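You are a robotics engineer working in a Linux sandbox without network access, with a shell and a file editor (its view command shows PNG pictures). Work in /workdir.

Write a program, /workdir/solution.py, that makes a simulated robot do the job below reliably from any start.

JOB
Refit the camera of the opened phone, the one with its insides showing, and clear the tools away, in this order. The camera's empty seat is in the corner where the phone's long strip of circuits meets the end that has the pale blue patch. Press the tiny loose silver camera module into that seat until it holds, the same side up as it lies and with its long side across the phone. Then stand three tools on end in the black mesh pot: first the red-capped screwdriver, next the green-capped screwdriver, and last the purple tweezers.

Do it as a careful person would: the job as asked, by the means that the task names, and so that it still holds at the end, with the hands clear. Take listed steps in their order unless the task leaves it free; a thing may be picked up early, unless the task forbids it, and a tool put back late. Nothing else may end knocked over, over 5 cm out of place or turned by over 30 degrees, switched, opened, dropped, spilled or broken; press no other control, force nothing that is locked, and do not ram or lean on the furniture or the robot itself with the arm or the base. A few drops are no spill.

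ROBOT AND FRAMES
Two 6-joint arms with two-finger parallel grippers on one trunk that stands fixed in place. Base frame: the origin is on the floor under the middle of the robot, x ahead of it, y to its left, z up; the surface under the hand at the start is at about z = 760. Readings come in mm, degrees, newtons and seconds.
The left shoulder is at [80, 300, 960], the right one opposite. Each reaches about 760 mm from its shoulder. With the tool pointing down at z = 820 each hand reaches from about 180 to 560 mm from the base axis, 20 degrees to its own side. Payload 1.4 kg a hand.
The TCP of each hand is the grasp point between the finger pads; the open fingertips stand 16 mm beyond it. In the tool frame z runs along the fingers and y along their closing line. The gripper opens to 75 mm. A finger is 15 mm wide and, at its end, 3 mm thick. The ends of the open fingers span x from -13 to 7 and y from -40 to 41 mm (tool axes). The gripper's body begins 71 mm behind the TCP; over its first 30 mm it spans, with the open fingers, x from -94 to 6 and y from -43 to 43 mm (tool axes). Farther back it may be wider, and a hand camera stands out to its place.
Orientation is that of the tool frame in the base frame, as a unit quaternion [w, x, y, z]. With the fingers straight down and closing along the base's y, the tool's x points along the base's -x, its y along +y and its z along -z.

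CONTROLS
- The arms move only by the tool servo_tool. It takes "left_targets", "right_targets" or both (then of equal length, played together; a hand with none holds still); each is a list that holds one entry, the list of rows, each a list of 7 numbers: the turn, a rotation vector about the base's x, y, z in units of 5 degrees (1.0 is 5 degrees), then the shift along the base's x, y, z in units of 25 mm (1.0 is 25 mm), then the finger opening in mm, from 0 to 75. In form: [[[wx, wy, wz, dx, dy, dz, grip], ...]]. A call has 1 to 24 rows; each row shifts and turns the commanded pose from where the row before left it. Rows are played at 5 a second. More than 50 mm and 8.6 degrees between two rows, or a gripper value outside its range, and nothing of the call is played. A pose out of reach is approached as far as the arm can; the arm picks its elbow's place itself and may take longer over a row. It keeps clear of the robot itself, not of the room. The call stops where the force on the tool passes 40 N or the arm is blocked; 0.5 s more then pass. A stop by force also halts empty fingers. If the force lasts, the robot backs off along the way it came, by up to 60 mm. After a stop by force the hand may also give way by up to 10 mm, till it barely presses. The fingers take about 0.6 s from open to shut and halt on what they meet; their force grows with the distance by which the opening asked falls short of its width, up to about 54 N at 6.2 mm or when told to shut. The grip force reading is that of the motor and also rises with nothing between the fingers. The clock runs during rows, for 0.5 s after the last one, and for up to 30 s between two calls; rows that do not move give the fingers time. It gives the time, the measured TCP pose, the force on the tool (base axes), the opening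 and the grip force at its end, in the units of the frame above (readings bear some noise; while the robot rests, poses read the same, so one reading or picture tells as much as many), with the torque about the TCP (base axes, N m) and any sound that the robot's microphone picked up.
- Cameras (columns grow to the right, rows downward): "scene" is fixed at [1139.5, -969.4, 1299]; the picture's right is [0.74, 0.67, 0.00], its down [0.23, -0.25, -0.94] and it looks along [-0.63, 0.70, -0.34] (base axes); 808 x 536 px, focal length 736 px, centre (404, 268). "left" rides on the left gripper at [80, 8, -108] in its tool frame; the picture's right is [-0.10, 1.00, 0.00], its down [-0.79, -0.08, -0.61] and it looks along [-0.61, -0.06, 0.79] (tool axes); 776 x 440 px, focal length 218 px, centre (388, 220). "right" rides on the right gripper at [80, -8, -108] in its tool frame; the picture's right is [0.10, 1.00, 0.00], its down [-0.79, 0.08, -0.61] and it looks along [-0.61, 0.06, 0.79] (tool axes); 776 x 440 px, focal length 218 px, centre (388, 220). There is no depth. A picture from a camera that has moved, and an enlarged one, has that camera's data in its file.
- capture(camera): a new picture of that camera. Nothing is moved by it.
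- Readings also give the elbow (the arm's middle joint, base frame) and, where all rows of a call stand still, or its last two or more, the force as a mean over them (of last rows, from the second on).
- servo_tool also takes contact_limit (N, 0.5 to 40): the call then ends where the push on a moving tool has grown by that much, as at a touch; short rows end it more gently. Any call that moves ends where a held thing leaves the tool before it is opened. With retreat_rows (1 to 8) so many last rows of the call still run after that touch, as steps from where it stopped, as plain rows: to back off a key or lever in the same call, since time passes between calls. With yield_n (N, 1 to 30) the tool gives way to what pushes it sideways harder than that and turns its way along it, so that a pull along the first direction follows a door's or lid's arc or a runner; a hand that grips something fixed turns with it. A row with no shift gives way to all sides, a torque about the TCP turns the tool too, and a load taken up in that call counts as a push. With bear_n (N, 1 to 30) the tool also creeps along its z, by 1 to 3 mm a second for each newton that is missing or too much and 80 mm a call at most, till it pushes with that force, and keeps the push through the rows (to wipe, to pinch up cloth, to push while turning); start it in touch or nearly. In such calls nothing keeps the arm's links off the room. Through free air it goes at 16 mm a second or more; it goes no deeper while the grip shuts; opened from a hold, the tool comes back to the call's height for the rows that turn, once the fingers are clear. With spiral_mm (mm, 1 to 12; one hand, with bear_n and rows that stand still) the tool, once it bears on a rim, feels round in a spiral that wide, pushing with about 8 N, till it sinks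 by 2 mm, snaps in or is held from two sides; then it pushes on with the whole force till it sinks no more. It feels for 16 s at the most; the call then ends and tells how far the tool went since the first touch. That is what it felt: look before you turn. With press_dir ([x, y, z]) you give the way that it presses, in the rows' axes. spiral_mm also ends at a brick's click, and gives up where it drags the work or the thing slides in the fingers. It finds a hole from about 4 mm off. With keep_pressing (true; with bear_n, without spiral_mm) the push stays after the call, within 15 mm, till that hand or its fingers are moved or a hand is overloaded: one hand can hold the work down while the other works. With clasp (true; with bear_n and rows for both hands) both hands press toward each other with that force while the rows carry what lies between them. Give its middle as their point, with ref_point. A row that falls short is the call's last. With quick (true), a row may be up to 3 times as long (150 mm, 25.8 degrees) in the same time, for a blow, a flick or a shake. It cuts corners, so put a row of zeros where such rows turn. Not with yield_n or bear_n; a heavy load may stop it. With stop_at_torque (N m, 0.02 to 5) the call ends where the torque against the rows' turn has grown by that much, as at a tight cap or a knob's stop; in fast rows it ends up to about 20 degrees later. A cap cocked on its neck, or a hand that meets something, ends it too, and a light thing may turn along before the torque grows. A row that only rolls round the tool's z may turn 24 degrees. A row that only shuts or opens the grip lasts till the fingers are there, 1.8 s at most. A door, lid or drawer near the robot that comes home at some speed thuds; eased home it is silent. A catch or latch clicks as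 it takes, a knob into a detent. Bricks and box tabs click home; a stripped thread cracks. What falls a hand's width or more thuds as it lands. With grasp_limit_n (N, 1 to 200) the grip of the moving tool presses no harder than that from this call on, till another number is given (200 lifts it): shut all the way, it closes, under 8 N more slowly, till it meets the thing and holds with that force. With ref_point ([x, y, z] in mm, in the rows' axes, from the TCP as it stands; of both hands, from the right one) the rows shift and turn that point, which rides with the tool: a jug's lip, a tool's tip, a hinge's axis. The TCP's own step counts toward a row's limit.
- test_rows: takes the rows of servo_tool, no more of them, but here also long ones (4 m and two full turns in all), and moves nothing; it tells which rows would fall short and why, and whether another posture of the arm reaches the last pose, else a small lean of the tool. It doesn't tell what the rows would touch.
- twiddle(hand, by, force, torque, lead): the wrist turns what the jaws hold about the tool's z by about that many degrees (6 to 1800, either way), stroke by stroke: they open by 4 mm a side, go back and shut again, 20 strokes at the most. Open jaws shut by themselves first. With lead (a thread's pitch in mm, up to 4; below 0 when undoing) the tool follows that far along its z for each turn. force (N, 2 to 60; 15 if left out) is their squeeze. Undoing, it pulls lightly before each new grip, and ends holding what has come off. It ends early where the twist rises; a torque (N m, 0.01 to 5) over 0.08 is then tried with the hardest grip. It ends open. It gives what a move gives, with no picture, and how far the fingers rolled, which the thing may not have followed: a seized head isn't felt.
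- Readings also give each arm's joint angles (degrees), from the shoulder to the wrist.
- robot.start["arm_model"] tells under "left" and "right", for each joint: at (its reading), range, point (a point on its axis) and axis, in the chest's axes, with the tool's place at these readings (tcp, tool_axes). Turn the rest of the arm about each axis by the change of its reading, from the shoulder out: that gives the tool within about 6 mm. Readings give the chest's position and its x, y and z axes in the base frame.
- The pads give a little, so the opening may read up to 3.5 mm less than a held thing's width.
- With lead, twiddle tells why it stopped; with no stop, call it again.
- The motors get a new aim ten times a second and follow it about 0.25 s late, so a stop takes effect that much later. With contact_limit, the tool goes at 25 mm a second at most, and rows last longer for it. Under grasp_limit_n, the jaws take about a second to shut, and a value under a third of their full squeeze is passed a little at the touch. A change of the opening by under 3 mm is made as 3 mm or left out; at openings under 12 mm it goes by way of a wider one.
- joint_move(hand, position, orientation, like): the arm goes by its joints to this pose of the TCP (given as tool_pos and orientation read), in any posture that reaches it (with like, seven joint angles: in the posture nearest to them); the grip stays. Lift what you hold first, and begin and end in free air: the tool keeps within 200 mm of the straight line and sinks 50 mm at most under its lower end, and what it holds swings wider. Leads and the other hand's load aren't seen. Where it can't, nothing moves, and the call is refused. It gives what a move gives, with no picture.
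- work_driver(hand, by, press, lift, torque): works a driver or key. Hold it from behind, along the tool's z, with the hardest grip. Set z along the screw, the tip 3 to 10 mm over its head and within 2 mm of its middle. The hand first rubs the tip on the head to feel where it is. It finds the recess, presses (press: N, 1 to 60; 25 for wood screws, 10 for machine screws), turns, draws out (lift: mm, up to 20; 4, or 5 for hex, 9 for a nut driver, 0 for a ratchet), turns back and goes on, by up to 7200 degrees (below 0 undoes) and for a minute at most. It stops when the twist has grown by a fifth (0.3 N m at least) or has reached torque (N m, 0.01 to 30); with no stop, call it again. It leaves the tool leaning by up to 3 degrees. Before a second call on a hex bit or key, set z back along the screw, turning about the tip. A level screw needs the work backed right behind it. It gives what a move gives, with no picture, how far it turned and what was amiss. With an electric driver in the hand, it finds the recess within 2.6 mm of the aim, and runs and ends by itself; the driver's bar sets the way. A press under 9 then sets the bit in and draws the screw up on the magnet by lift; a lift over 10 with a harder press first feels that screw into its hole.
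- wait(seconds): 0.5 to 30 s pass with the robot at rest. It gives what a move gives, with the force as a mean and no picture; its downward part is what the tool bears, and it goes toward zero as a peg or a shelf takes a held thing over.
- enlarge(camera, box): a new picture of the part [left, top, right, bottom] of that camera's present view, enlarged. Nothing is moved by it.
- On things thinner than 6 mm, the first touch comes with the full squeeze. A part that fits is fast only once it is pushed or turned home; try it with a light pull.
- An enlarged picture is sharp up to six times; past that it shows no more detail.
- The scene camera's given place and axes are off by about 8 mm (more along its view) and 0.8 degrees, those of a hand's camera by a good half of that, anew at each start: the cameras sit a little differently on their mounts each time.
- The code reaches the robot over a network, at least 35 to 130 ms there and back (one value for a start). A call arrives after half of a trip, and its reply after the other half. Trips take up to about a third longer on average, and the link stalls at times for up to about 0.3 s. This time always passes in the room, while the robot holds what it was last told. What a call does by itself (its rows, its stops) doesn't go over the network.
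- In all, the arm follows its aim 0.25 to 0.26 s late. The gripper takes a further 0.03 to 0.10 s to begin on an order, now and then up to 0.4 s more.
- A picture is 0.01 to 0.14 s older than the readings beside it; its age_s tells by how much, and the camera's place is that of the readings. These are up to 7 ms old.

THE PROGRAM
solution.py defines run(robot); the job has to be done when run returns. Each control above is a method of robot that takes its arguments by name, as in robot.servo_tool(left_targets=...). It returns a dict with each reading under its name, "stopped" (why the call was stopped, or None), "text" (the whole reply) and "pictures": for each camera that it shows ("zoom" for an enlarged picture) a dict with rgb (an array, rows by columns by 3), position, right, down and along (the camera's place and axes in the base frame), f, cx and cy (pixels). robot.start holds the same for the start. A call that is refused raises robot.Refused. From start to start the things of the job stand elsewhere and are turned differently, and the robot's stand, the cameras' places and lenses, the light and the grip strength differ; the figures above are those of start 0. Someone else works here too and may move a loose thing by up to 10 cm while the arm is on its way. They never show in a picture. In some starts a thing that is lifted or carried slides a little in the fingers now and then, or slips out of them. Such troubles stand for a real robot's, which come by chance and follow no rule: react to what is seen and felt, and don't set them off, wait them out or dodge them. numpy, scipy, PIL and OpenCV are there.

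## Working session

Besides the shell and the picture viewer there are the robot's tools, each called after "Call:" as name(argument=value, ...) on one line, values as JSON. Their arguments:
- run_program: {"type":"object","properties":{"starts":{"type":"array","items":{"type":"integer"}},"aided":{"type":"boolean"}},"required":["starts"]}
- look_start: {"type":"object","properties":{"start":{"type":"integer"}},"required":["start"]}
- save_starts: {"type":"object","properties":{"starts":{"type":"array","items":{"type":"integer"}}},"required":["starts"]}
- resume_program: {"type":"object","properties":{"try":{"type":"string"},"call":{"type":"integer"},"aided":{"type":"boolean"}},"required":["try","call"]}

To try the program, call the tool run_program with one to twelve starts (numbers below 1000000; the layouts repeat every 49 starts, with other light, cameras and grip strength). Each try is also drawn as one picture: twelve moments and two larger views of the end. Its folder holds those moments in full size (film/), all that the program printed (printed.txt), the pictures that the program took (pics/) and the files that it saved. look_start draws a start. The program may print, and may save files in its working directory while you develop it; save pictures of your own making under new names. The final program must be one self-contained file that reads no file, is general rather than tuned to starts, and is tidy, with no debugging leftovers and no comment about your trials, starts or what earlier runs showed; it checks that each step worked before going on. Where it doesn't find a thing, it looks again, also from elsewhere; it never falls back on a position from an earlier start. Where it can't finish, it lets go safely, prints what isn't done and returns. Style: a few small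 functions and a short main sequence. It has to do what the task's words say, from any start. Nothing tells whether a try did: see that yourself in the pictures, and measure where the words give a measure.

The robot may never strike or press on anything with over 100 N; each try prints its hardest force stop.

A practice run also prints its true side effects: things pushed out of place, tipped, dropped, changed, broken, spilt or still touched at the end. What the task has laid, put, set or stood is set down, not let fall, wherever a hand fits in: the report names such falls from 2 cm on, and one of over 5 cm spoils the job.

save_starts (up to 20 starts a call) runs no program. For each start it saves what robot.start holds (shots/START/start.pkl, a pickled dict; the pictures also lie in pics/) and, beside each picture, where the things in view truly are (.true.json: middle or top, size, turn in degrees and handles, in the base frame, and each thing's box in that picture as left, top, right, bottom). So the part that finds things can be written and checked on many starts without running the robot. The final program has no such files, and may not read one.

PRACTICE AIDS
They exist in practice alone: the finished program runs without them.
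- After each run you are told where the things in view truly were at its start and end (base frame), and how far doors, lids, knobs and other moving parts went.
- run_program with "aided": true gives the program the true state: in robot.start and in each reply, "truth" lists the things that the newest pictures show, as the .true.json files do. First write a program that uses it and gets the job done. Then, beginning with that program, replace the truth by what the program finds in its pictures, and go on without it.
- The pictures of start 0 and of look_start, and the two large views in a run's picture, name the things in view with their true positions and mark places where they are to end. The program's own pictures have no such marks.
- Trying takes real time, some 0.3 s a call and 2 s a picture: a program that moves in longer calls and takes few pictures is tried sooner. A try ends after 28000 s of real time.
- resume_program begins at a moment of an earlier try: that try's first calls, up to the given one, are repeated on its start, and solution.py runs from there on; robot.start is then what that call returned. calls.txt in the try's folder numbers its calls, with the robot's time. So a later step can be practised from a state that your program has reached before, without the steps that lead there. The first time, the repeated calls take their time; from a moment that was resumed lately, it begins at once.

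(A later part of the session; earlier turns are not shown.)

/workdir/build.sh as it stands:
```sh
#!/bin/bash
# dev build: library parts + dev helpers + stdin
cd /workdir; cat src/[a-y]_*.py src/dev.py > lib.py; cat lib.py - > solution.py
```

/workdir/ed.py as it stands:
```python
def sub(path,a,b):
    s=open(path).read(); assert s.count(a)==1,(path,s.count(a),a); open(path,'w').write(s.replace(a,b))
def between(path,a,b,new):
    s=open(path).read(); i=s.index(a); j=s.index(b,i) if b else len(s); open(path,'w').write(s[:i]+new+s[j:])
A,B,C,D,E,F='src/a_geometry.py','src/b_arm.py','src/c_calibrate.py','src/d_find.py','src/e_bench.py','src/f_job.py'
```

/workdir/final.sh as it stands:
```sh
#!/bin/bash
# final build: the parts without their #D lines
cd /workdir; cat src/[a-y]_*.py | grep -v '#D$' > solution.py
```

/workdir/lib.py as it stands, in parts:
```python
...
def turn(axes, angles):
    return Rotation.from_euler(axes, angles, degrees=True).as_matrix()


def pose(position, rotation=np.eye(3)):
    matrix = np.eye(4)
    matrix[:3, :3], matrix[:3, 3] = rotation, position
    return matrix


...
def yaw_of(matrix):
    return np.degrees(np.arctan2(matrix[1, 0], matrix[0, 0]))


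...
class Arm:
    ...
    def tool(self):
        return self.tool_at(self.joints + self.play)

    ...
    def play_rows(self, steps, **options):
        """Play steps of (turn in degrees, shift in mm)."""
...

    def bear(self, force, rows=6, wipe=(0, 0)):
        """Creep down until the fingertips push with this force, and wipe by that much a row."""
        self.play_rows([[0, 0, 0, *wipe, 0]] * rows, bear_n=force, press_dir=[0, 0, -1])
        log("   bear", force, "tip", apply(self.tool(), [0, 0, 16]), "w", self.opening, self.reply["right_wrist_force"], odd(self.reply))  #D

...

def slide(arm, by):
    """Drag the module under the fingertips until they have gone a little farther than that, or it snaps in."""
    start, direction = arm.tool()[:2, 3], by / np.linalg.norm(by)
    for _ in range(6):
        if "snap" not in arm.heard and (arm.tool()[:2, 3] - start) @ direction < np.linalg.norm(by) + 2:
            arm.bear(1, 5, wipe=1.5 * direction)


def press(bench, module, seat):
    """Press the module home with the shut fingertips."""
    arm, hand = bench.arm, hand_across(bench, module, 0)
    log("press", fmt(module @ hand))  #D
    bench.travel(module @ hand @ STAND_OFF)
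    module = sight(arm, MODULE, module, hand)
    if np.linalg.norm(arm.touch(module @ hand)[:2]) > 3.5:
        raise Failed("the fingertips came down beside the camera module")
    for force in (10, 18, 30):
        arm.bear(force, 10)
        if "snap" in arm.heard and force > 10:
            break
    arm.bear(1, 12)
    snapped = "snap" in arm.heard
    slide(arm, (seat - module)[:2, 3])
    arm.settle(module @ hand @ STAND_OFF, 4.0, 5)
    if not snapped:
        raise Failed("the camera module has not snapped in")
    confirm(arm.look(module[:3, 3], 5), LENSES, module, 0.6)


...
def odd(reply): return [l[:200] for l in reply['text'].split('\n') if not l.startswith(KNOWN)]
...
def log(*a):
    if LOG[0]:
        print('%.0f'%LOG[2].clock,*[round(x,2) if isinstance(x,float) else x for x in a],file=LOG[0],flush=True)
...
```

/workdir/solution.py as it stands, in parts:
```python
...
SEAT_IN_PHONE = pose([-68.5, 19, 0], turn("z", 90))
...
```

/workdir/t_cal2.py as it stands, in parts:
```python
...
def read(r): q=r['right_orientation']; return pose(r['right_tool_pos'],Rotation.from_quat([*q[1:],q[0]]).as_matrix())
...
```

Call:
run_program(starts=[200,211,213,220], aided=true)

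```text
start 200: the program ran to its end; ended at 593 s after 398 calls; force stops 0; side effects: open phone tipped; rear camera tipped; rear camera on the floor; open phone was pushed out of place; open phone was dropped, not set down; picture: runs/046_start200/film.png
truly, at the start (base frame, mm): opened phone middle [360.0, -139.0, 763.0], turned 34.0 degrees; red-capped screwdriver middle [428.0, -267.0, 766.0], turned 87.0 degrees; pen pot middle [566.0, -195.0, 809.0], turned -149.0 degrees; green-capped screwdriver middle [432.0, -310.0, 766.0], turned 87.0 degrees; purple tweezers middle [409.0, -369.0, 764.0], turned -176.0 degrees; steel pry card middle [413.0, -310.0, 760.0], turned -138.0 degrees; purple tweezers leg middle [412.0, -372.0, 764.0], turned to -0.0 degrees (shut 0.0, open 1.0); green swivel cap middle [493.0, -302.0, 770.0], turned to -2.9 degrees (shut 0.0, open 360.0); red swivel cap middle [489.0, -259.0, 770.0], turned to -2.9 degrees (shut 0.0, open 360.0); heating plate switch middle [413.0, -418.0, 780.0], turned to -11.0 degrees (shut -11.0, open 11.0); steel tweezers leg middle [498.0, -329.0, 763.0], turned to -0.0 degrees (shut 0.0, open 1.0); steel tweezers middle [493.0, -325.0, 763.0], turned -154.0 degrees; camera module middle [490.0, -170.0, 761.0], turned -82.0 degrees; tape roll middle [566.0, -370.0, 770.0], turned -160.0 degrees; bubble wrap middle [582.0, -366.0, 761.0], its own corners [[533.0, -314.0, 761.0], [527.0, -410.0, 761.0], [630.0, -418.0, 761.0], [637.0, -322.0, 761.0]], 100% lying open; screen heating plate middle [511.0, -494.0, 771.0], turned -93.0 degrees
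truly, at the end (base frame, mm): opened phone middle [237.0, -158.0, 3.0], turned -112.0 degrees; red-capped screwdriver middle [428.0, -267.0, 766.0], turned 87.0 degrees; pen pot middle [566.0, -195.0, 809.0], turned -149.0 degrees; green-capped screwdriver middle [432.0, -310.0, 766.0], turned 87.0 degrees; purple tweezers middle [409.0, -369.0, 764.0], turned -176.0 degrees; steel pry card middle [413.0, -310.0, 760.0], turned -138.0 degrees; purple tweezers leg middle [412.0, -372.0, 764.0], turned to -0.0 degrees (shut 0.0, open 1.0); green swivel cap middle [493.0, -302.0, 770.0], turned to -2.9 degrees (shut 0.0, open 360.0); red swivel cap middle [489.0, -259.0, 770.0], turned to -3.0 degrees (shut 0.0, open 360.0); heating plate switch middle [413.0, -418.0, 780.0], turned to -11.0 degrees (shut -11.0, open 11.0); steel tweezers leg middle [498.0, -329.0, 763.0], turned to -0.0 degrees (shut 0.0, open 1.0); steel tweezers middle [493.0, -325.0, 763.0], turned -154.0 degrees; tape roll middle [566.0, -370.0, 770.0], turned -160.0 degrees; white phone middle [456.0, 79.0, 765.0], turned -85.0 degrees; yellowed phone case middle [456.0, 79.0, 765.0], turned -85.0 degrees; bubble wrap middle [582.0, -366.0, 761.0], its own corners [[533.0, -314.0, 761.0], [527.0, -410.0, 761.0], [630.0, -418.0, 761.0], [637.0, -322.0, 761.0]], 100% lying open
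truly, parts that move: purple tweezers leg turns from 0 (shut) to 1 (open) degrees: -0 at the start, -0 to -0 on the way, -0 at the end; green swivel cap turns from 0 (shut) to 360 (open) degrees: -2.9 at the start, -2.9 to -2.9 on the way, -2.9 at the end; red swivel cap turns from 0 (shut) to 360 (open) degrees: -2.9 at the start, -3 to -2.9 on the way, -3 at the end; heating plate switch turns from -11 (shut) to 11 (open) degrees: -11 at the start, -11 to -11 on the way, -11 at the end; steel tweezers leg turns from 0 (shut) to 1 (open) degrees: -0 at the start, -0 to -0 on the way, -0 at the end; heating plate dial turns from 0 (shut) to 240 (open) degrees: 0 at the start, 0 to 0 on the way, 0 at the end; white phone side key slides from 0 (shut) to 1 (open) mm: -0 at the start, -0 to -0 on the way, -0 at the end; cracked black phone side key slides from 0 (shut) to 1 (open) mm: -0 at the start, -0 to -0 on the way, -0 at the end
Trying again: practice offset
Trying again: the camera module has not snapped in
Trying again: the camera module has not snapped in
Trying again: the camera module has not snapped in
Trying again: the phone is not to be seen
Trying again: the phone is not to be seen
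Trying again: the phone is not to be seen
Trying again: the phone is not to be seen
Trying again: the phone is not to be seen
Trying again: the phone is not to be seen
Trying again: the phone is not to be seen
Trying again: the phone is not to be seen
Trying again: the phone is not to be seen
Trying again: the phone is not to be seen
False

start 211: the program ran to its end; ended at 199 s after 134 calls; force stops 0; side effects: none; picture: runs/046_start211/film.png
truly, at the start (base frame, mm): opened phone middle [373.0, -187.0, 763.0], turned -179.0 degrees; red-capped screwdriver middle [428.0, -267.0, 766.0], turned 87.0 degrees; pen pot middle [598.0, -196.0, 809.0], turned -165.0 degrees; green-capped screwdriver middle [432.0, -310.0, 766.0], turned 87.0 degrees; purple tweezers middle [553.0, -313.0, 766.0], turned 39.0 degrees; steel pry card middle [413.0, -310.0, 760.0], turned -138.0 degrees; green swivel cap middle [493.0, -302.0, 770.0], turned to -2.9 degrees (shut 0.0, open 360.0); red swivel cap middle [489.0, -259.0, 770.0], turned to -2.9 degrees (shut 0.0, open 360.0); heating plate switch middle [413.0, -418.0, 780.0], turned to -11.0 degrees (shut -11.0, open 11.0); steel tweezers leg middle [498.0, -329.0, 763.0], turned to -0.0 degrees (shut 0.0, open 1.0); steel tweezers middle [493.0, -325.0, 763.0], turned -154.0 degrees; purple tweezers leg middle [549.0, -313.0, 766.0], turned to -0.0 degrees (shut 0.0, open 1.0); camera module middle [490.0, -170.0, 761.0], turned -82.0 degrees; tape roll middle [566.0, -370.0, 770.0], turned -160.0 degrees; bubble wrap middle [582.0, -366.0, 761.0], its own corners [[533.0, -314.0, 761.0], [527.0, -410.0, 761.0], [631.0, -418.0, 761.0], [637.0, -322.0, 761.0]], 100% lying open; screen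 heating plate middle [511.0, -494.0, 771.0], turned -93.0 degrees
truly, at the end (base frame, mm): opened phone middle [373.0, -187.0, 763.0], turned -179.0 degrees; red-capped screwdriver middle [428.0, -267.0, 766.0], turned 87.0 degrees; pen pot middle [598.0, -196.0, 809.0], turned -165.0 degrees; green-capped screwdriver middle [432.0, -310.0, 766.0], turned 87.0 degrees; purple tweezers middle [553.0, -313.0, 766.0], turned 39.0 degrees; steel pry card middle [413.0, -310.0, 760.0], turned -138.0 degrees; opened phone side key middle [414.0, -224.0, 764.0], slid to -0.0 (shut 0.0, open 1.0); green swivel cap middle [493.0, -302.0, 770.0], turned to -2.9 degrees (shut 0.0, open 360.0); red swivel cap middle [489.0, -259.0, 770.0], turned to -2.9 degrees (shut 0.0, open 360.0); heating plate switch middle [413.0, -418.0, 780.0], turned to -11.0 degrees (shut -11.0, open 11.0); camera module middle [442.0, -204.0, 763.0], turned 12.0 degrees; steel tweezers leg middle [498.0, -329.0, 763.0], turned to -0.0 degrees (shut 0.0, open 1.0); steel tweezers middle [493.0, -325.0, 763.0], turned -154.0 degrees; purple tweezers leg middle [549.0, -313.0, 766.0], turned to -0.0 degrees (shut 0.0, open 1.0); white phone middle [456.0, 79.0, 765.0], turned -85.0 degrees; yellowed phone case middle [456.0, 79.0, 765.0], turned -85.0 degrees
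truly, parts that move: green swivel cap turns from 0 (shut) to 360 (open) degrees: -2.9 at the start, -2.9 to -2.9 on the way, -2.9 at the end; red swivel cap turns from 0 (shut) to 360 (open) degrees: -2.9 at the start, -2.9 to -2.9 on the way, -2.9 at the end; heating plate switch turns from -11 (shut) to 11 (open) degrees: -11 at the start, -11 to -11 on the way, -11 at the end; steel tweezers leg turns from 0 (shut) to 1 (open) degrees: -0 at the start, -0 to -0 on the way, -0 at the end; purple tweezers leg turns from 0 (shut) to 1 (open) degrees: -0 at the start, -0 to -0 on the way, -0 at the end; heating plate dial turns from 0 (shut) to 240 (open) degrees: 0 at the start, 0 to 0 on the way, 0 at the end; opened phone side key slides from 0 (shut) to 1 (open) mm: -0 at the start, -0 to -0 on the way, -0 at the end; cracked black phone side key slides from 0 (shut) to 1 (open) mm: -0 at the start, -0 to -0 on the way, -0 at the end
Trying again: practice offset
True

start 213: the program ran to its end; ended at 216 s after 149 calls; force stops 0; side effects: none; picture: runs/046_start213/film.png
truly, at the start (base frame, mm): opened phone middle [414.0, -192.0, 763.0], turned -83.0 degrees; red-capped screwdriver middle [428.0, -317.0, 766.0], turned 87.0 degrees; pen pot middle [579.0, -197.0, 809.0], turned 47.0 degrees; green-capped screwdriver middle [432.0, -360.0, 766.0], turned 87.0 degrees; purple tweezers middle [553.0, -363.0, 766.0], turned 39.0 degrees; steel pry card middle [413.0, -360.0, 760.0], turned -138.0 degrees; red swivel cap middle [489.0, -309.0, 770.0], turned to -2.9 degrees (shut 0.0, open 360.0); green swivel cap middle [493.0, -352.0, 770.0], turned to -2.9 degrees (shut 0.0, open 360.0); camera module middle [490.0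, -220.0, 761.0], turned -82.0 degrees; steel tweezers leg middle [498.0, -379.0, 763.0], turned to -0.0 degrees (shut 0.0, open 1.0); steel tweezers middle [493.0, -375.0, 763.0], turned -154.0 degrees; heating plate switch middle [413.0, -468.0, 780.0], turned to -11.0 degrees (shut -11.0, open 11.0); purple tweezers leg middle [549.0, -363.0, 766.0], turned to -0.0 degrees (shut 0.0, open 1.0); tape roll middle [566.0, -420.0, 770.0], turned -160.0 degrees; bubble wrap middle [582.0, -416.0, 761.0], its own corners [[533.0, -364.0, 761.0], [527.0, -460.0, 761.0], [631.0, -468.0, 761.0], [637.0, -372.0, 761.0]], 100% lying open; cracked black phone middle [455.0, -54.0, 764.0], turned -88.0 degrees
truly, at the end (base frame, mm): opened phone middle [414.0, -195.0, 763.0], turned -84.0 degrees; red-capped screwdriver middle [428.0, -317.0, 766.0], turned 87.0 degrees; pen pot middle [579.0, -197.0, 809.0], turned 47.0 degrees; green-capped screwdriver middle [432.0, -360.0, 766.0], turned 87.0 degrees; purple tweezers middle [553.0, -363.0, 766.0], turned 39.0 degrees; steel pry card middle [413.0, -360.0, 760.0], turned -138.0 degrees; red swivel cap middle [489.0, -309.0, 770.0], turned to -2.9 degrees (shut 0.0, open 360.0); green swivel cap middle [493.0, -352.0, 770.0], turned to -2.9 degrees (shut 0.0, open 360.0); steel tweezers leg middle [498.0, -379.0, 763.0], turned to -0.0 degrees (shut 0.0, open 1.0); steel tweezers middle [493.0, -375.0, 763.0], turned -154.0 degrees; heating plate switch middle [413.0, -468.0, 780.0], turned to -11.0 degrees (shut -11.0, open 11.0); opened phone side key middle [448.0, -152.0, 764.0], slid to -0.0 (shut 0.0, open 1.0); camera module middle [425.0, -125.0, 763.0], turned -78.0 degrees; purple tweezers leg middle [549.0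, -363.0, 766.0], turned to -0.0 degrees (shut 0.0, open 1.0); tape roll middle [566.0, -420.0, 770.0], turned -160.0 degrees; white phone middle [456.0, 29.0, 765.0], turned -85.0 degrees
truly, parts that move: red swivel cap turns from 0 (shut) to 360 (open) degrees: -2.9 at the start, -2.9 to -2.9 on the way, -2.9 at the end; green swivel cap turns from 0 (shut) to 360 (open) degrees: -2.9 at the start, -2.9 to -2.9 on the way, -2.9 at the end; steel tweezers leg turns from 0 (shut) to 1 (open) degrees: -0 at the start, -0 to -0 on the way, -0 at the end; heating plate switch turns from -11 (shut) to 11 (open) degrees: -11 at the start, -11 to -11 on the way, -11 at the end; purple tweezers leg turns from 0 (shut) to 1 (open) degrees: -0 at the start, -0 to -0 on the way, -0 at the end; heating plate dial turns from 0 (shut) to 240 (open) degrees: 0 at the start, 0 to 0 on the way, 0 at the end; white phone side key slides from 0 (shut) to 1 (open) mm: -0 at the start, -0 to -0 on the way, -0 at the end; opened phone side key slides from 0 (shut) to 1 (open) mm: -0 at the start, -0 to -0 on the way, -0 at the end
Trying again: practice offset
True

start 220: the program ran to its end; ended at 203 s after 134 calls; force stops 0; side effects: none; picture: runs/046_start220/film.png
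truly, at the start (base frame, mm): opened phone middle [308.0, -159.0, 763.0], turned 81.0 degrees; red-capped screwdriver middle [378.0, -267.0, 766.0], turned 87.0 degrees; pen pot middle [549.0, -168.0, 809.0], turned -143.0 degrees; green-capped screwdriver middle [382.0, -310.0, 766.0], turned 87.0 degrees; purple tweezers middle [503.0, -313.0, 766.0], turned 39.0 degrees; green swivel cap middle [443.0, -302.0, 770.0], turned to -2.9 degrees (shut 0.0, open 360.0); red swivel cap middle [439.0, -259.0, 770.0], turned to -2.9 degrees (shut 0.0, open 360.0); steel pry card middle [363.0, -310.0, 760.0], turned -138.0 degrees; steel tweezers leg middle [448.0, -329.0, 763.0], turned to -0.0 degrees (shut 0.0, open 1.0); steel tweezers middle [443.0, -325.0, 763.0], turned -154.0 degrees; purple tweezers leg middle [499.0, -313.0, 766.0], turned to -0.0 degrees (shut 0.0, open 1.0); heating plate switch middle [363.0, -418.0, 780.0], turned to -11.0 degrees (shut -11.0, open 11.0); tape roll middle [516.0, -370.0, 770.0], turned -160.0 degrees; camera module middle [440.0, -170.0, 761.0], turned -82.0 degrees; bubble wrap middle [532.0, -366.0, 761.0], its own corners [[483.0, -314.0, 761.0], [477.0, -410.0, 761.0], [581.0, -418.0, 761.0], [587.0, -322.0, 761.0]], 100% lying open; screen heating plate middle [461.0, -494.0, 771.0], turned -93.0 degrees
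truly, at the end (base frame, mm): opened phone middle [308.0, -159.0, 763.0], turned 81.0 degrees; red-capped screwdriver middle [378.0, -267.0, 766.0], turned 87.0 degrees; pen pot middle [549.0, -168.0, 809.0], turned -143.0 degrees; green-capped screwdriver middle [382.0, -310.0, 766.0], turned 87.0 degrees; purple tweezers middle [503.0, -313.0, 766.0], turned 39.0 degrees; green swivel cap middle [443.0, -302.0, 770.0], turned to -2.9 degrees (shut 0.0, open 360.0); red swivel cap middle [439.0, -259.0, 770.0], turned to -2.9 degrees (shut 0.0, open 360.0); steel pry card middle [363.0, -310.0, 760.0], turned -138.0 degrees; steel tweezers leg middle [448.0, -329.0, 763.0], turned to -0.0 degrees (shut 0.0, open 1.0); steel tweezers middle [443.0, -325.0, 763.0], turned -154.0 degrees; heating plate switch middle [363.0, -418.0, 780.0], turned to -11.0 degrees (shut -11.0, open 11.0); purple tweezers leg middle [499.0, -313.0, 766.0], turned to -0.0 degrees (shut 0.0, open 1.0); tape roll middle [516.0, -370.0, 770.0], turned -160.0 degrees; camera module middle [279.0, -224.0, 763.0], turned -88.0 degrees; bubble wrap middle [532.0, -366.0, 761.0], its own corners [[483.0, -314.0, 761.0], [477.0, -410.0, 761.0], [581.0, -418.0, 761.0], [587.0, -322.0, 761.0]], 100% lying open; white phone middle [406.0, 79.0, 765.0], turned -85.0 degrees
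truly, parts that move: green swivel cap turns from 0 (shut) to 360 (open) degrees: -2.9 at the start, -2.9 to -2.9 on the way, -2.9 at the end; red swivel cap turns from 0 (shut) to 360 (open) degrees: -2.9 at the start, -2.9 to -2.9 on the way, -2.9 at the end; steel tweezers leg turns from 0 (shut) to 1 (open) degrees: -0 at the start, -0 to -0 on the way, -0 at the end; purple tweezers leg turns from 0 (shut) to 1 (open) degrees: -0 at the start, -0 to -0 on the way, -0 at the end; heating plate switch turns from -11 (shut) to 11 (open) degrees: -11 at the start, -11 to -11 on the way, -11 at the end; heating plate dial turns from 0 (shut) to 240 (open) degrees: 0 at the start, 0 to 0 on the way, 0 at the end; opened phone side key slides from 0 (shut) to 1 (open) mm: -0 at the start, -0 to -0 on the way, -0 at the end; cracked black phone side key slides from 0 (shut) to 1 (open) mm: -0 at the start, -0 to -0 on the way, -0 at the end
Trying again: practice offset
True
```

```bash
cd /workdir && for r in runs/046_*; do echo == $r; cut -c1-150 $r/log.txt | sed -n '/OFFSET/,$p' | grep "OFFSET\|TRUE cam\|in seat\|nipped\|snap\|TROUBLE\|touch\|seek mod" | uniq -f1; done
```

```text
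== runs/046_start200
129 OFFSET -1.0 [4.51 4.5  0.5 ] yaw 3.0
134 TROUBLE practice offset [] [ 301.81 -158.36  817.9 ] yaw -142.4 22.0
163    TRUE camera module [297.0, -165.0, 764.0] -130.0 16 [761.0, 767.0]
163 seek module False [ 288.66 -167.7   765.  ] yaw 140.1 0.9 1.8777778
163 module in seat [-5.24 -0.72  1.88] yaw 15.5
172    TRUE camera module [297.0, -165.0, 764.0] -130.0 16 [761.0, 767.0]
180 touch [ 0.09  0.44 -1.34]
198 TROUBLE the camera module has not snapped in [] [ 292.11 -167.23  811.96] yaw 139.9 0.3
232    TRUE camera module [294.0, -159.0, 764.0] -135.0 16 [761.0, 767.0]
232 seek module False [ 285.74 -160.02  765.  ] yaw 134.6 0.79 1.5
232 module in seat [-2.78 -2.35  1.5 ] yaw 11.7
246 touch [-0.13 -1.45 -1.85]
249 nipped 15.0 [ 1.33 -0.44 -1.77]
261    TRUE camera module [294.0, -159.0, 763.0] -137.0 0 [761.0, 764.0]
271 touch [-0.29 -0.41 -1.99]
289 TROUBLE the camera module has not snapped in [] [ 281.18 -157.05  809.76] yaw -46.4 0.3
325    TRUE camera module [285.0, -157.0, 763.0] -136.0 0 [761.0, 764.0]
325 seek module False [ 277.01 -157.75  765.  ] yaw 133.5 0.89 1.5407407
325 module in seat [ 0.09 -0.01  1.54] yaw 12.3
334    TRUE camera module [285.0, -157.0, 763.0] -136.0 0 [761.0, 764.0]
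339 touch [ 0.33  0.48 -2.02]
358 TROUBLE the camera module has not snapped in [] [ 275.86 -153.69  812.34] yaw -46.4 0.3
388 TROUBLE the phone is not to be seen [] [ 544.64 -180.58  944.92] yaw -148.4 0.3
410 TROUBLE the phone is not to be seen [] [ 523.05 -188.41  944.72] yaw -167.7 0.3
435 TROUBLE the phone is not to be seen [] [ 525.85 -168.2   948.91] yaw -165.4 0.3
457 TROUBLE the phone is not to be seen [] [ 533.63 -169.2   947.01] yaw -173.2 0.3
476 TROUBLE the phone is not to be seen [] [ 334.31 -378.29  938.2 ] yaw -173.7 0.3
498 TROUBLE the phone is not to be seen [] [ 548.6  -172.89  947.51] yaw -159.3 0.3
519 TROUBLE the phone is not to be seen [] [ 330.27 -369.62  938.56] yaw 151.3 0.3
544 TROUBLE the phone is not to be seen [] [ 335.05 -355.14  933.31] yaw 166.2 0.3
563 TROUBLE the phone is not to be seen [] [ 521.92 -168.37  945.04] yaw -179.7 0.3
588 TROUBLE the phone is not to be seen [] [ 538.46 -189.86  944.86] yaw -165.1 0.3
== runs/046_start211
122 OFFSET -1.0 [-0.56  3.26  0.5 ] yaw 7.6
135 TROUBLE practice offset [] [ 428.99 -205.97  822.54] yaw -170.0 22.1
164    TRUE camera module [442.0, -204.0, 764.0] 12.0 0 [762.0, 765.0]
164 seek module False [ 431.04 -205.32  765.  ] yaw 102.6 0.97 1.5
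164 module in seat [ 0.25 -0.65  1.5 ] yaw -168.5
176    TRUE camera module [442.0, -204.0, 764.0] 12.0 0 [762.0, 765.0]
181 touch [-1.32  0.25  0.33]
184    bear 10 tip [ 430.03 -205.28  762.74] w 0.0 [-4.9, -2.6, 10.8] ['heard: snap']
193    TRUE camera module [442.0, -204.0, 763.0] 12.0 0 [761.0, 764.0]
== runs/046_start213
123 OFFSET 1.0 [-2.78 -3.89  0.5 ] yaw -7.9
136 TROUBLE practice offset [] [ 433.14 -127.86  822.06] yaw -90.7 22.0
167    TRUE camera module [424.0, -124.0, 764.0] -101.0 11 [761.0, 768.0]
167 seek module False [ 434.32 -124.7   765.  ] yaw 172.2 0.98 1.5
167 module in seat [-0.04 -1.17  1.5 ] yaw 165.2
178 touch [-0.81 -1.11 -2.45]
180 nipped 14.7 [-0.42 -1.5  -2.72]
193    TRUE camera module [425.0, -126.0, 764.0] -78.0 0 [762.0, 765.0]
198 touch [-0.22  0.15 -1.63]
201    bear 10 tip [ 442.46 -125.14  761.32] w 0.0 [-6.6, -2.1, 9.8] ['heard: snap']
210    TRUE camera module [425.0, -125.0, 763.0] -78.0 0 [761.0, 764.0]
== runs/046_start220
125 OFFSET -1.0 [0.8  3.87 0.5 ] yaw 8.7
134 TROUBLE practice offset [] [ 269.63 -216.34  821.29] yaw 88.8 21.9
170    TRUE camera module [282.0, -224.0, 764.0] -88.0 0 [762.0, 765.0]
170 seek module False [ 273.96 -221.77  765.  ] yaw 2.4 0.97 1.5666667
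170 module in seat [-4.26 -0.74  1.57] yaw -169.3
179    TRUE camera module [282.0, -224.0, 764.0] -88.0 0 [762.0, 765.0]
187 touch [0.9  0.22 0.19]
189    bear 10 tip [ 272.03 -221.47  763.18] w 0.0 [-1.7, -1.8, 12.4] ['heard: snap']
197    TRUE camera module [279.0, -224.0, 763.0] -88.0 0 [761.0, 764.0]
```

```bash
cd /workdir; awk '$1>=170 && $1<=360' runs/046_start200/log.txt | grep "bear\|TRUE open\|TROUBLE" | cut -c1-130 | uniq -f1; grep -h "bear 1 " runs/037*/log.txt runs/039*/log.txt | cut -c1-120 | head -30
```

```text
172    TRUE opened phone [360.0, -139.0, 763.0] 34.0 0 [760.0, 767.0]
180    bear 3 tip [ 288.44 -166.66  763.54] w 0.0 [-3.4, -2.5, 5.5] []
183    bear 10 tip [ 288.71 -166.23  763.01] w 0.0 [-6.0, -3.7, 12.6] []
185    bear 18 tip [ 288.42 -165.64  762.2 ] w 0.0 [-4.5, -4.6, 19.9] []
188    bear 30 tip [ 288.16 -164.95  760.94] w 0.0 [-4.0, -6.2, 30.4] []
191    bear 1 tip [ 288.28 -165.21  763.32] w 0.0 [2.7, -0.6, 6.8] []
193    bear 1 tip [ 288.42 -165.47  763.5 ] w 0.0 [4.4, -1.3, 6.1] []
194    bear 1 tip [ 286.21 -160.01  764.41] w 0.0 [4.7, -1.5, 4.4] []
196    bear 1 tip [ 283.25 -155.17  764.27] w 0.0 [4.2, -1.3, 5.1] []
198 TROUBLE the camera module has not snapped in [] [ 292.11 -167.23  811.96] yaw 139.9 0.3
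232    TRUE opened phone [358.0, -135.0, 763.0] 32.0 0 [760.0, 767.0]
246    bear 3 tip [ 281.03 -164.61  762.66] w 30.1 [-2.2, -1.9, 7.1] []
261    TRUE opened phone [358.0, -135.0, 763.0] 32.0 0 [760.0, 767.0]
271    bear 3 tip [ 285.72 -160.95  762.52] w 0.3 [-0.8, -1.9, 6.0] []
274    bear 10 tip [ 285.93 -161.21  761.76] w 0.0 [-4.0, -1.7, 13.3] []
276    bear 18 tip [ 286.24 -161.83  761.26] w 0.0 [-6.5, -1.3, 20.0] []
279    bear 30 tip [ 285.25 -162.71  757.91] w 0.0 [-6.9, -0.7, 31.2] []
282    bear 1 tip [ 286.12 -160.92  762.12] w 0.0 [0.0, 3.0, 6.5] []
284    bear 1 tip [ 285.32 -160.5   762.1 ] w 0.3 [2.2, 1.0, 6.2] []
285    bear 1 tip [ 283.54 -159.31  761.94] w 0.3 [2.8, -0.5, 4.0] []
287    bear 1 tip [ 278.21 -155.82  761.44] w 0.3 [3.0, 0.7, 3.8] []
289 TROUBLE the camera module has not snapped in [] [ 281.18 -157.05  809.76] yaw -46.4 0.3
325    TRUE opened phone [354.0, -137.0, 763.0] 31.0 0 [760.0, 767.0]
339    bear 3 tip [ 278.46 -158.4   762.53] w 0.3 [-2.8, -0.3, 5.4] []
342    bear 10 tip [ 280.09 -155.82  734.44] w 0.3 [-1.4, 1.3, 2.0] ['heard: thud, thud, thud, thud']
344    bear 18 tip [ 267.63 -162.89  690.38] w 0.0 [-5.0, 2.3, 6.0] []
347    bear 30 tip [ 268.52 -164.95  682.72] w 0.0 [-15.0, -0.1, 30.8] []
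350    bear 1 tip [ 267.2  -163.84  684.13] w 0.0 [-5.6, 3.6, 7.4] []
352    bear 1 tip [ 267.62 -163.12  684.02] w 0.0 [-0.7, -0.8, 5.9] []
353    bear 1 tip [ 268.18 -157.45  683.51] w 0.0 [0.0, -1.1, 4.7] []
355    bear 1 tip [ 267.61 -147.53  680.25] w 0.3 [0.5, -0.3, 2.0] []
358 TROUBLE the camera module has not snapped in [] [ 275.86 -153.69  812.34] yaw -46.4 0.3
206    bear 1 tip [ 465.15 -220.77  761.86] w 0.3 [5.9, 3.8, 6.6] []
208    bear 1 tip [ 465.61 -217.4   762.53] w 0.0 [-3.7, -3.2, 6.6] []
262    bear 1 tip [ 466.55 -218.96  761.62] w 0.0 [-0.6, 0.5, 7.0] []
185    bear 1 tip [ 397.33 -175.52  761.48] w 0.1 [2.0, 3.6, 7.2] []
187    bear 1 tip [ 397.52 -166.71  762.25] w 0.0 [-5.4, -3.9, 4.1] ['heard: snap']
238    bear 1 tip [ 395.98 -172.23  761.7 ] w 0.0 [-2.6, 0.3, 4.9] []
255    bear 1 tip [ 276.92 -220.54  762.2 ] w 0.0 [2.7, -0.7, 5.3] []
258    bear 1 tip [ 275.52 -220.65  762.24] w 0.0 [4.9, -0.3, 6.8] []
313    bear 1 tip [ 275.38 -220.57  762.1 ] w 0.0 [4.3, 0.2, 7.1] []
316    bear 1 tip [ 273.55 -219.22  762.17] w 0.0 [5.1, -1.9, 6.1] []
372    bear 1 tip [ 276.   -219.51  762.22] w 0.0 [2.0, 0.6, 6.2] []
375    bear 1 tip [ 274.6  -219.2   762.14] w 0.0 [5.2, -0.5, 6.8] []
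435    bear 1 tip [ 275.27 -219.04  762.06] w 0.0 [3.7, 0.6, 5.2] []
438    bear 1 tip [ 273.69 -218.95  762.36] w 0.0 [4.7, -1.4, 6.6] []
494    bear 1 tip [ 275.58 -218.12  762.09] w 0.0 [4.7, 0.2, 4.6] []
497    bear 1 tip [ 274.08 -218.9   762.39] w 0.0 [3.7, -0.8, 5.8] []
552    bear 1 tip [ 276.15 -218.82  762.12] w 0.0 [4.3, 1.6, 5.8] []
555    bear 1 tip [ 274.46 -219.09  762.13] w 0.0 [3.6, 0.4, 6.6] []
615    bear 1 tip [ 275.89 -218.34  762.05] w 0.0 [4.1, 1.6, 6.6] []
618    bear 1 tip [ 274.39 -218.71  762.36] w 0.0 [4.4, -0.3, 6.3] []
675    bear 1 tip [ 272.46 -218.78  762.14] w 0.0 [2.7, 0.2, 5.4] []
678    bear 1 tip [ 270.89 -218.7   762.44] w 0.0 [4.9, -0.3, 5.9] []
740    bear 1 tip [ 276.66 -217.74  762.24] w 0.0 [4.1, -0.2, 6.0] []
742    bear 1 tip [ 274.85 -218.29  762.56] w 0.0 [3.9, 0.2, 6.0] []
799    bear 1 tip [ 277.65 -218.06  762.11] w 0.0 [3.8, 1.0, 6.3] []
802    bear 1 tip [ 276.24 -218.34  762.31] w 0.0 [4.1, -0.6, 7.6] []
857    bear 1 tip [ 273.79 -219.49  762.2 ] w 0.0 [3.5, 0.3, 5.8] []
860    bear 1 tip [ 272.02 -219.77  762.22] w 0.0 [3.6, -0.6, 6.1] []
920    bear 1 tip [ 273.31 -219.19  762.41] w 0.0 [5.6, 0.5, 5.4] []
923    bear 1 tip [ 271.8  -219.28  762.55] w 0.0 [4.6, -1.0, 6.4] []
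```

```bash
cd /workdir && python - <<'EOF'
from ed import *
sub(B,'''    def bear(self, force, rows=6, wipe=(0, 0)):
        """Creep down until the fingertips push with this force, and wipe by that much a row."""
        self.play_rows([[0, 0, 0, *wipe, 0]] * rows, bear_n=force, press_dir=[0, 0, -1])
''','''    def bear(self, force, rows=6, wipe=(0, 0), spin=0):
        """Creep down until the fingertips push with this force, and wipe and turn by that much a row."""
        self.play_rows([[0, 0, spin, *wipe, 0]] * rows, bear_n=force, press_dir=[0, 0, -1])
''')
sub(B,'''"w", self.opening, self.reply["right_wrist_force"], odd(self.reply))  #D''','''"yaw", yaw_of(self.tool()), self.reply["right_wrist_force"], odd(self.reply))  #D''')
between(F,'def slide(arm, by):','def press(bench','''def steer(arm, module, seat):
    """Drag and turn the module under the fingertips, in small steps, until it lies over the seat or snaps in."""
    seat = seat @ pose([0, 0, 0], turn("z", 0 if seat[:3, 0] @ module[:3, 0] > 0 else 180))
    goal = seat @ np.linalg.inv(module) @ arm.tool()
    for _ in range(12):
        miss, spin = (goal - arm.tool())[:2, 3], yaw_of(goal @ np.linalg.inv(arm.tool()))
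        log("   steer", miss, spin)  #D
        if "snap" in arm.heard or (np.linalg.norm(miss) < 1.5 and abs(spin) < 2):
            return
        arm.bear(1, 3, miss / max(4.0, 1.2 * np.linalg.norm(miss)), np.clip(spin / 3, -2, 2))


''')
sub(F,'''    slide(arm, (seat - module)[:2, 3])
''','''    steer(arm, module, seat)
''')
EOF
ls runs/046_start200/v002*; grep -n "^2[0-9][0-9] \|^19[0-9] " runs/046_start200/calls.txt | awk '$2>286 && $2<293'; sed 's/RUN/046_start200/; s/STOP/[285,-160,775]/' tmp/res.txt | ./build.sh; awk '$2>255 && $2<268' runs/046_start200/calls.txt;  awk '$2>128 && $2<138' runs/046_start200/calls.txt
```

```text
runs/046_start200/v002_over.pkl
190:190 291.4 s servo_tool
166 256.8 s servo_tool
167 258.0 s servo_tool
168 259.9 s servo_tool
169 261.0 s wait
170 261.1 s enlarge
171 262.5 s servo_tool
172 263.4 s servo_tool
173 264.2 s servo_tool
174 265.0 s servo_tool
175 265.9 s servo_tool
176 266.7 s servo_tool
177 267.5 s servo_tool
83 129.1 s wait
84 129.3 s enlarge
85 130.9 s servo_tool
86 131.8 s servo_tool
87 133.1 s servo_tool
88 134.5 s servo_tool
89 136.0 s servo_tool
```

Call:
resume_program(try="046_start200", call=88, aided=true)

```text
start 200: the program ran to its end; ended at 446 s after 211 calls; force stops 0; side effects: none; picture: runs/047_start200/film.png
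truly, at the start (base frame, mm): opened phone middle [360.0, -139.0, 763.0], turned 34.0 degrees; red-capped screwdriver middle [428.0, -267.0, 766.0], turned 87.0 degrees; pen pot middle [566.0, -195.0, 809.0], turned -149.0 degrees; green-capped screwdriver middle [432.0, -310.0, 766.0], turned 87.0 degrees; purple tweezers middle [409.0, -369.0, 764.0], turned -176.0 degrees; steel pry card middle [413.0, -310.0, 760.0], turned -138.0 degrees; purple tweezers leg middle [412.0, -372.0, 764.0], turned to -0.0 degrees (shut 0.0, open 1.0); green swivel cap middle [493.0, -302.0, 770.0], turned to -2.9 degrees (shut 0.0, open 360.0); red swivel cap middle [489.0, -259.0, 770.0], turned to -2.9 degrees (shut 0.0, open 360.0); heating plate switch middle [413.0, -418.0, 780.0], turned to -11.0 degrees (shut -11.0, open 11.0); steel tweezers leg middle [498.0, -329.0, 763.0], turned to -0.0 degrees (shut 0.0, open 1.0); steel tweezers middle [493.0, -325.0, 763.0], turned -154.0 degrees; camera module middle [490.0, -170.0, 761.0], turned -82.0 degrees; tape roll middle [566.0, -370.0, 770.0], turned -160.0 degrees; bubble wrap middle [582.0, -366.0, 761.0], its own corners [[533.0, -314.0, 761.0], [527.0, -410.0, 761.0], [630.0, -418.0, 761.0], [637.0, -322.0, 761.0]], 100% lying open; screen heating plate middle [511.0, -494.0, 771.0], turned -93.0 degrees
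truly, at the end (base frame, mm): opened phone middle [360.0, -140.0, 763.0], turned 39.0 degrees; red-capped screwdriver middle [428.0, -267.0, 766.0], turned 87.0 degrees; pen pot middle [566.0, -195.0, 809.0], turned -149.0 degrees; green-capped screwdriver middle [432.0, -310.0, 766.0], turned 87.0 degrees; purple tweezers middle [409.0, -369.0, 764.0], turned -176.0 degrees; steel pry card middle [413.0, -310.0, 760.0], turned -138.0 degrees; purple tweezers leg middle [412.0, -372.0, 764.0], turned to -0.0 degrees (shut 0.0, open 1.0); green swivel cap middle [493.0, -302.0, 770.0], turned to -2.9 degrees (shut 0.0, open 360.0); red swivel cap middle [489.0, -259.0, 770.0], turned to -2.9 degrees (shut 0.0, open 360.0); heating plate switch middle [413.0, -418.0, 780.0], turned to -11.0 degrees (shut -11.0, open 11.0); steel tweezers leg middle [498.0, -329.0, 763.0], turned to -0.0 degrees (shut 0.0, open 1.0); steel tweezers middle [493.0, -325.0, 763.0], turned -154.0 degrees; camera module middle [295.0, -168.0, 763.0], turned -132.0 degrees; white phone middle [456.0, 79.0, 765.0], turned -85.0 degrees; yellowed phone case middle [456.0, 79.0, 765.0], turned -85.0 degrees; opened phone side key middle [306.0, -135.0, 764.0], slid to -0.0 (shut 0.0, open 1.0)
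truly, parts that move: purple tweezers leg turns from 0 (shut) to 1 (open) degrees: -0 at the start, -0 to -0 on the way, -0 at the end; green swivel cap turns from 0 (shut) to 360 (open) degrees: -2.9 at the start, -2.9 to -2.9 on the way, -2.9 at the end; red swivel cap turns from 0 (shut) to 360 (open) degrees: -2.9 at the start, -2.9 to -2.9 on the way, -2.9 at the end; heating plate switch turns from -11 (shut) to 11 (open) degrees: -11 at the start, -11 to -11 on the way, -11 at the end; steel tweezers leg turns from 0 (shut) to 1 (open) degrees: -0 at the start, -0 to -0 on the way, -0 at the end; heating plate dial turns from 0 (shut) to 240 (open) degrees: 0 at the start, 0 to 0 on the way, 0 at the end; white phone side key slides from 0 (shut) to 1 (open) mm: -0 at the start, -0 to -0 on the way, -0 at the end; cracked black phone side key slides from 0 (shut) to 1 (open) mm: -0 at the start, -0 to -0 on the way, -0 at the end
Trying again: the camera module has not snapped in
Trying again: the fingers missed the camera module
Trying again: the camera module has not snapped in
True
```

```bash
cd /workdir && cut -c1-150 runs/047_start200/log.txt | grep "TRUE\|in seat\|nipped\|snap\|TROUBLE\|touch\|seek mod\|steer\|bear 30" | uniq -f1 | head -90
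```

```text
167    TRUE opened phone [360.0, -139.0, 763.0] 34.0 0 [760.0, 767.0]
167    TRUE camera module [297.0, -165.0, 764.0] -130.0 16 [761.0, 767.0]
167 seek module False [ 288.51 -167.28  765.  ] yaw 140.0 0.95 1.8555555
167 module in seat [-5.28 -0.95  1.86] yaw 15.6
177    TRUE opened phone [360.0, -139.0, 763.0] 34.0 0 [760.0, 767.0]
177    TRUE camera module [297.0, -165.0, 764.0] -130.0 16 [761.0, 767.0]
183 touch [ 0.42 -0.48 -0.94]
190    bear 30 tip [ 288.73 -169.16  759.7 ] yaw -40.08 [-7.6, 0.3, 29.4] []
194    steer [-4.38  3.1 ] -16.21
195    steer [-3.21  3.65] -10.91
196    steer [-1.78  2.76] -4.5
197    steer [-0.88  1.32] 0.0
198    steer [-1.09  1.05] 0.26
200    steer [-0.89  0.89] 0.25
202 TROUBLE the camera module has not snapped in [] [ 285.59 -161.35  811.35] yaw -39.0 0.3
236    TRUE opened phone [360.0, -139.0, 763.0] 35.0 0 [760.0, 767.0]
236    TRUE camera module [297.0, -165.0, 764.0] -134.0 15 [761.0, 767.0]
236 seek module False [ 288.28 -167.45  765.  ] yaw 134.9 0.75 1.8333334
236 seek module True [ 288.78 -167.31  765.  ] yaw 135.8 0.6 1.8777778
240    TRUE opened phone [360.0, -139.0, 763.0] 35.0 0 [760.0, 767.0]
240    TRUE camera module [297.0, -165.0, 764.0] -134.0 15 [761.0, 767.0]
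240 seek module False [ 289.7  -167.05  765.  ] yaw 135.8 0.96 1.9666667
240 module in seat [-5.83 -2.05  1.97] yaw 11.2
250    TRUE opened phone [360.0, -139.0, 763.0] 35.0 0 [760.0, 767.0]
250    TRUE camera module [297.0, -165.0, 764.0] -134.0 15 [761.0, 767.0]
257 touch [ 0.38 -0.14  1.22]
264 TROUBLE the fingers missed the camera module [] [ 289.3  -164.81  804.13] yaw -133.5 11.9
295    TRUE opened phone [362.0, -140.0, 763.0] 39.0 0 [760.0, 767.0]
295    TRUE camera module [300.0, -170.0, 763.0] -132.0 0 [761.0, 764.0]
295 seek module False [ 291.6  -171.51  765.  ] yaw 138.3 0.94 1.5444444
295 module in seat [-3.49 -1.44  1.54] yaw 9.5
312 touch [ 0.47  1.27 -1.7 ]
315 nipped 15.0 [ 0.81  1.55 -1.64]
327    TRUE opened phone [363.0, -139.0, 763.0] 39.0 0 [760.0, 767.0]
327    TRUE camera module [301.0, -169.0, 763.0] -132.0 0 [761.0, 764.0]
333 touch [ 1.51  0.74 -2.13]
341    bear 30 tip [ 294.2  -171.75  758.2 ] yaw -42.29 [-9.2, -0.2, 31.0] []
344    steer [-5.    0.91] -9.53
345    steer [-4.48  1.25] -4.1
347    steer [-3.72  1.28] 0.25
348    steer [-2.86  0.  ] 0.4
349    steer [-2.67 -0.27] 0.25
350    steer [-2.36 -0.33] 0.23
352    steer [-2.08 -0.24] 0.13
353    steer [-2.   -0.42] -0.38
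354    steer [-1.71 -0.29] -0.31
355    steer [-1.63 -0.47] -0.31
357    steer [-1.33 -0.54] 0.09
359 TROUBLE the camera module has not snapped in [] [ 288.78 -166.99  811.05] yaw -41.6 0.0
393    TRUE opened phone [358.0, -141.0, 763.0] 39.0 0 [760.0, 767.0]
393    TRUE camera module [293.0, -171.0, 763.0] -132.0 0 [761.0, 764.0]
393 seek module False [ 285.7  -171.83  765.  ] yaw 138.3 0.85 1.5
393 module in seat [-1.1 -1.7  1.5] yaw 9.1
404 touch [ 1.    1.01 -2.17]
407 nipped 14.7 [ 1.46  2.43 -2.06]
419    TRUE opened phone [360.0, -140.0, 763.0] 39.0 0 [760.0, 767.0]
419    TRUE camera module [295.0, -168.0, 763.0] -132.0 0 [761.0, 764.0]
427 touch [ 2.14  0.77 -2.52]
435    steer [-3.16 -2.97] -8.74
438    TRUE opened phone [360.0, -140.0, 763.0] 39.0 0 [760.0, 767.0]
438    TRUE camera module [295.0, -168.0, 763.0] -132.0 0 [761.0, 764.0]
```

```bash
cd /workdir && ./final.sh && rm -rf tmp/src_v9 && cp -r src tmp/src_v9 && cp solution.py tmp/final_v9.py && python -c "import ast;ast.parse(open('solution.py').read())" && grep -c "" solution.py && awk 'length>120{print FILENAME": "FNR}' solution.py; grep -n "log(\|dump(\|#D\|fmt(" solution.py | grep -v "np.log("
```

```text
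1152
```

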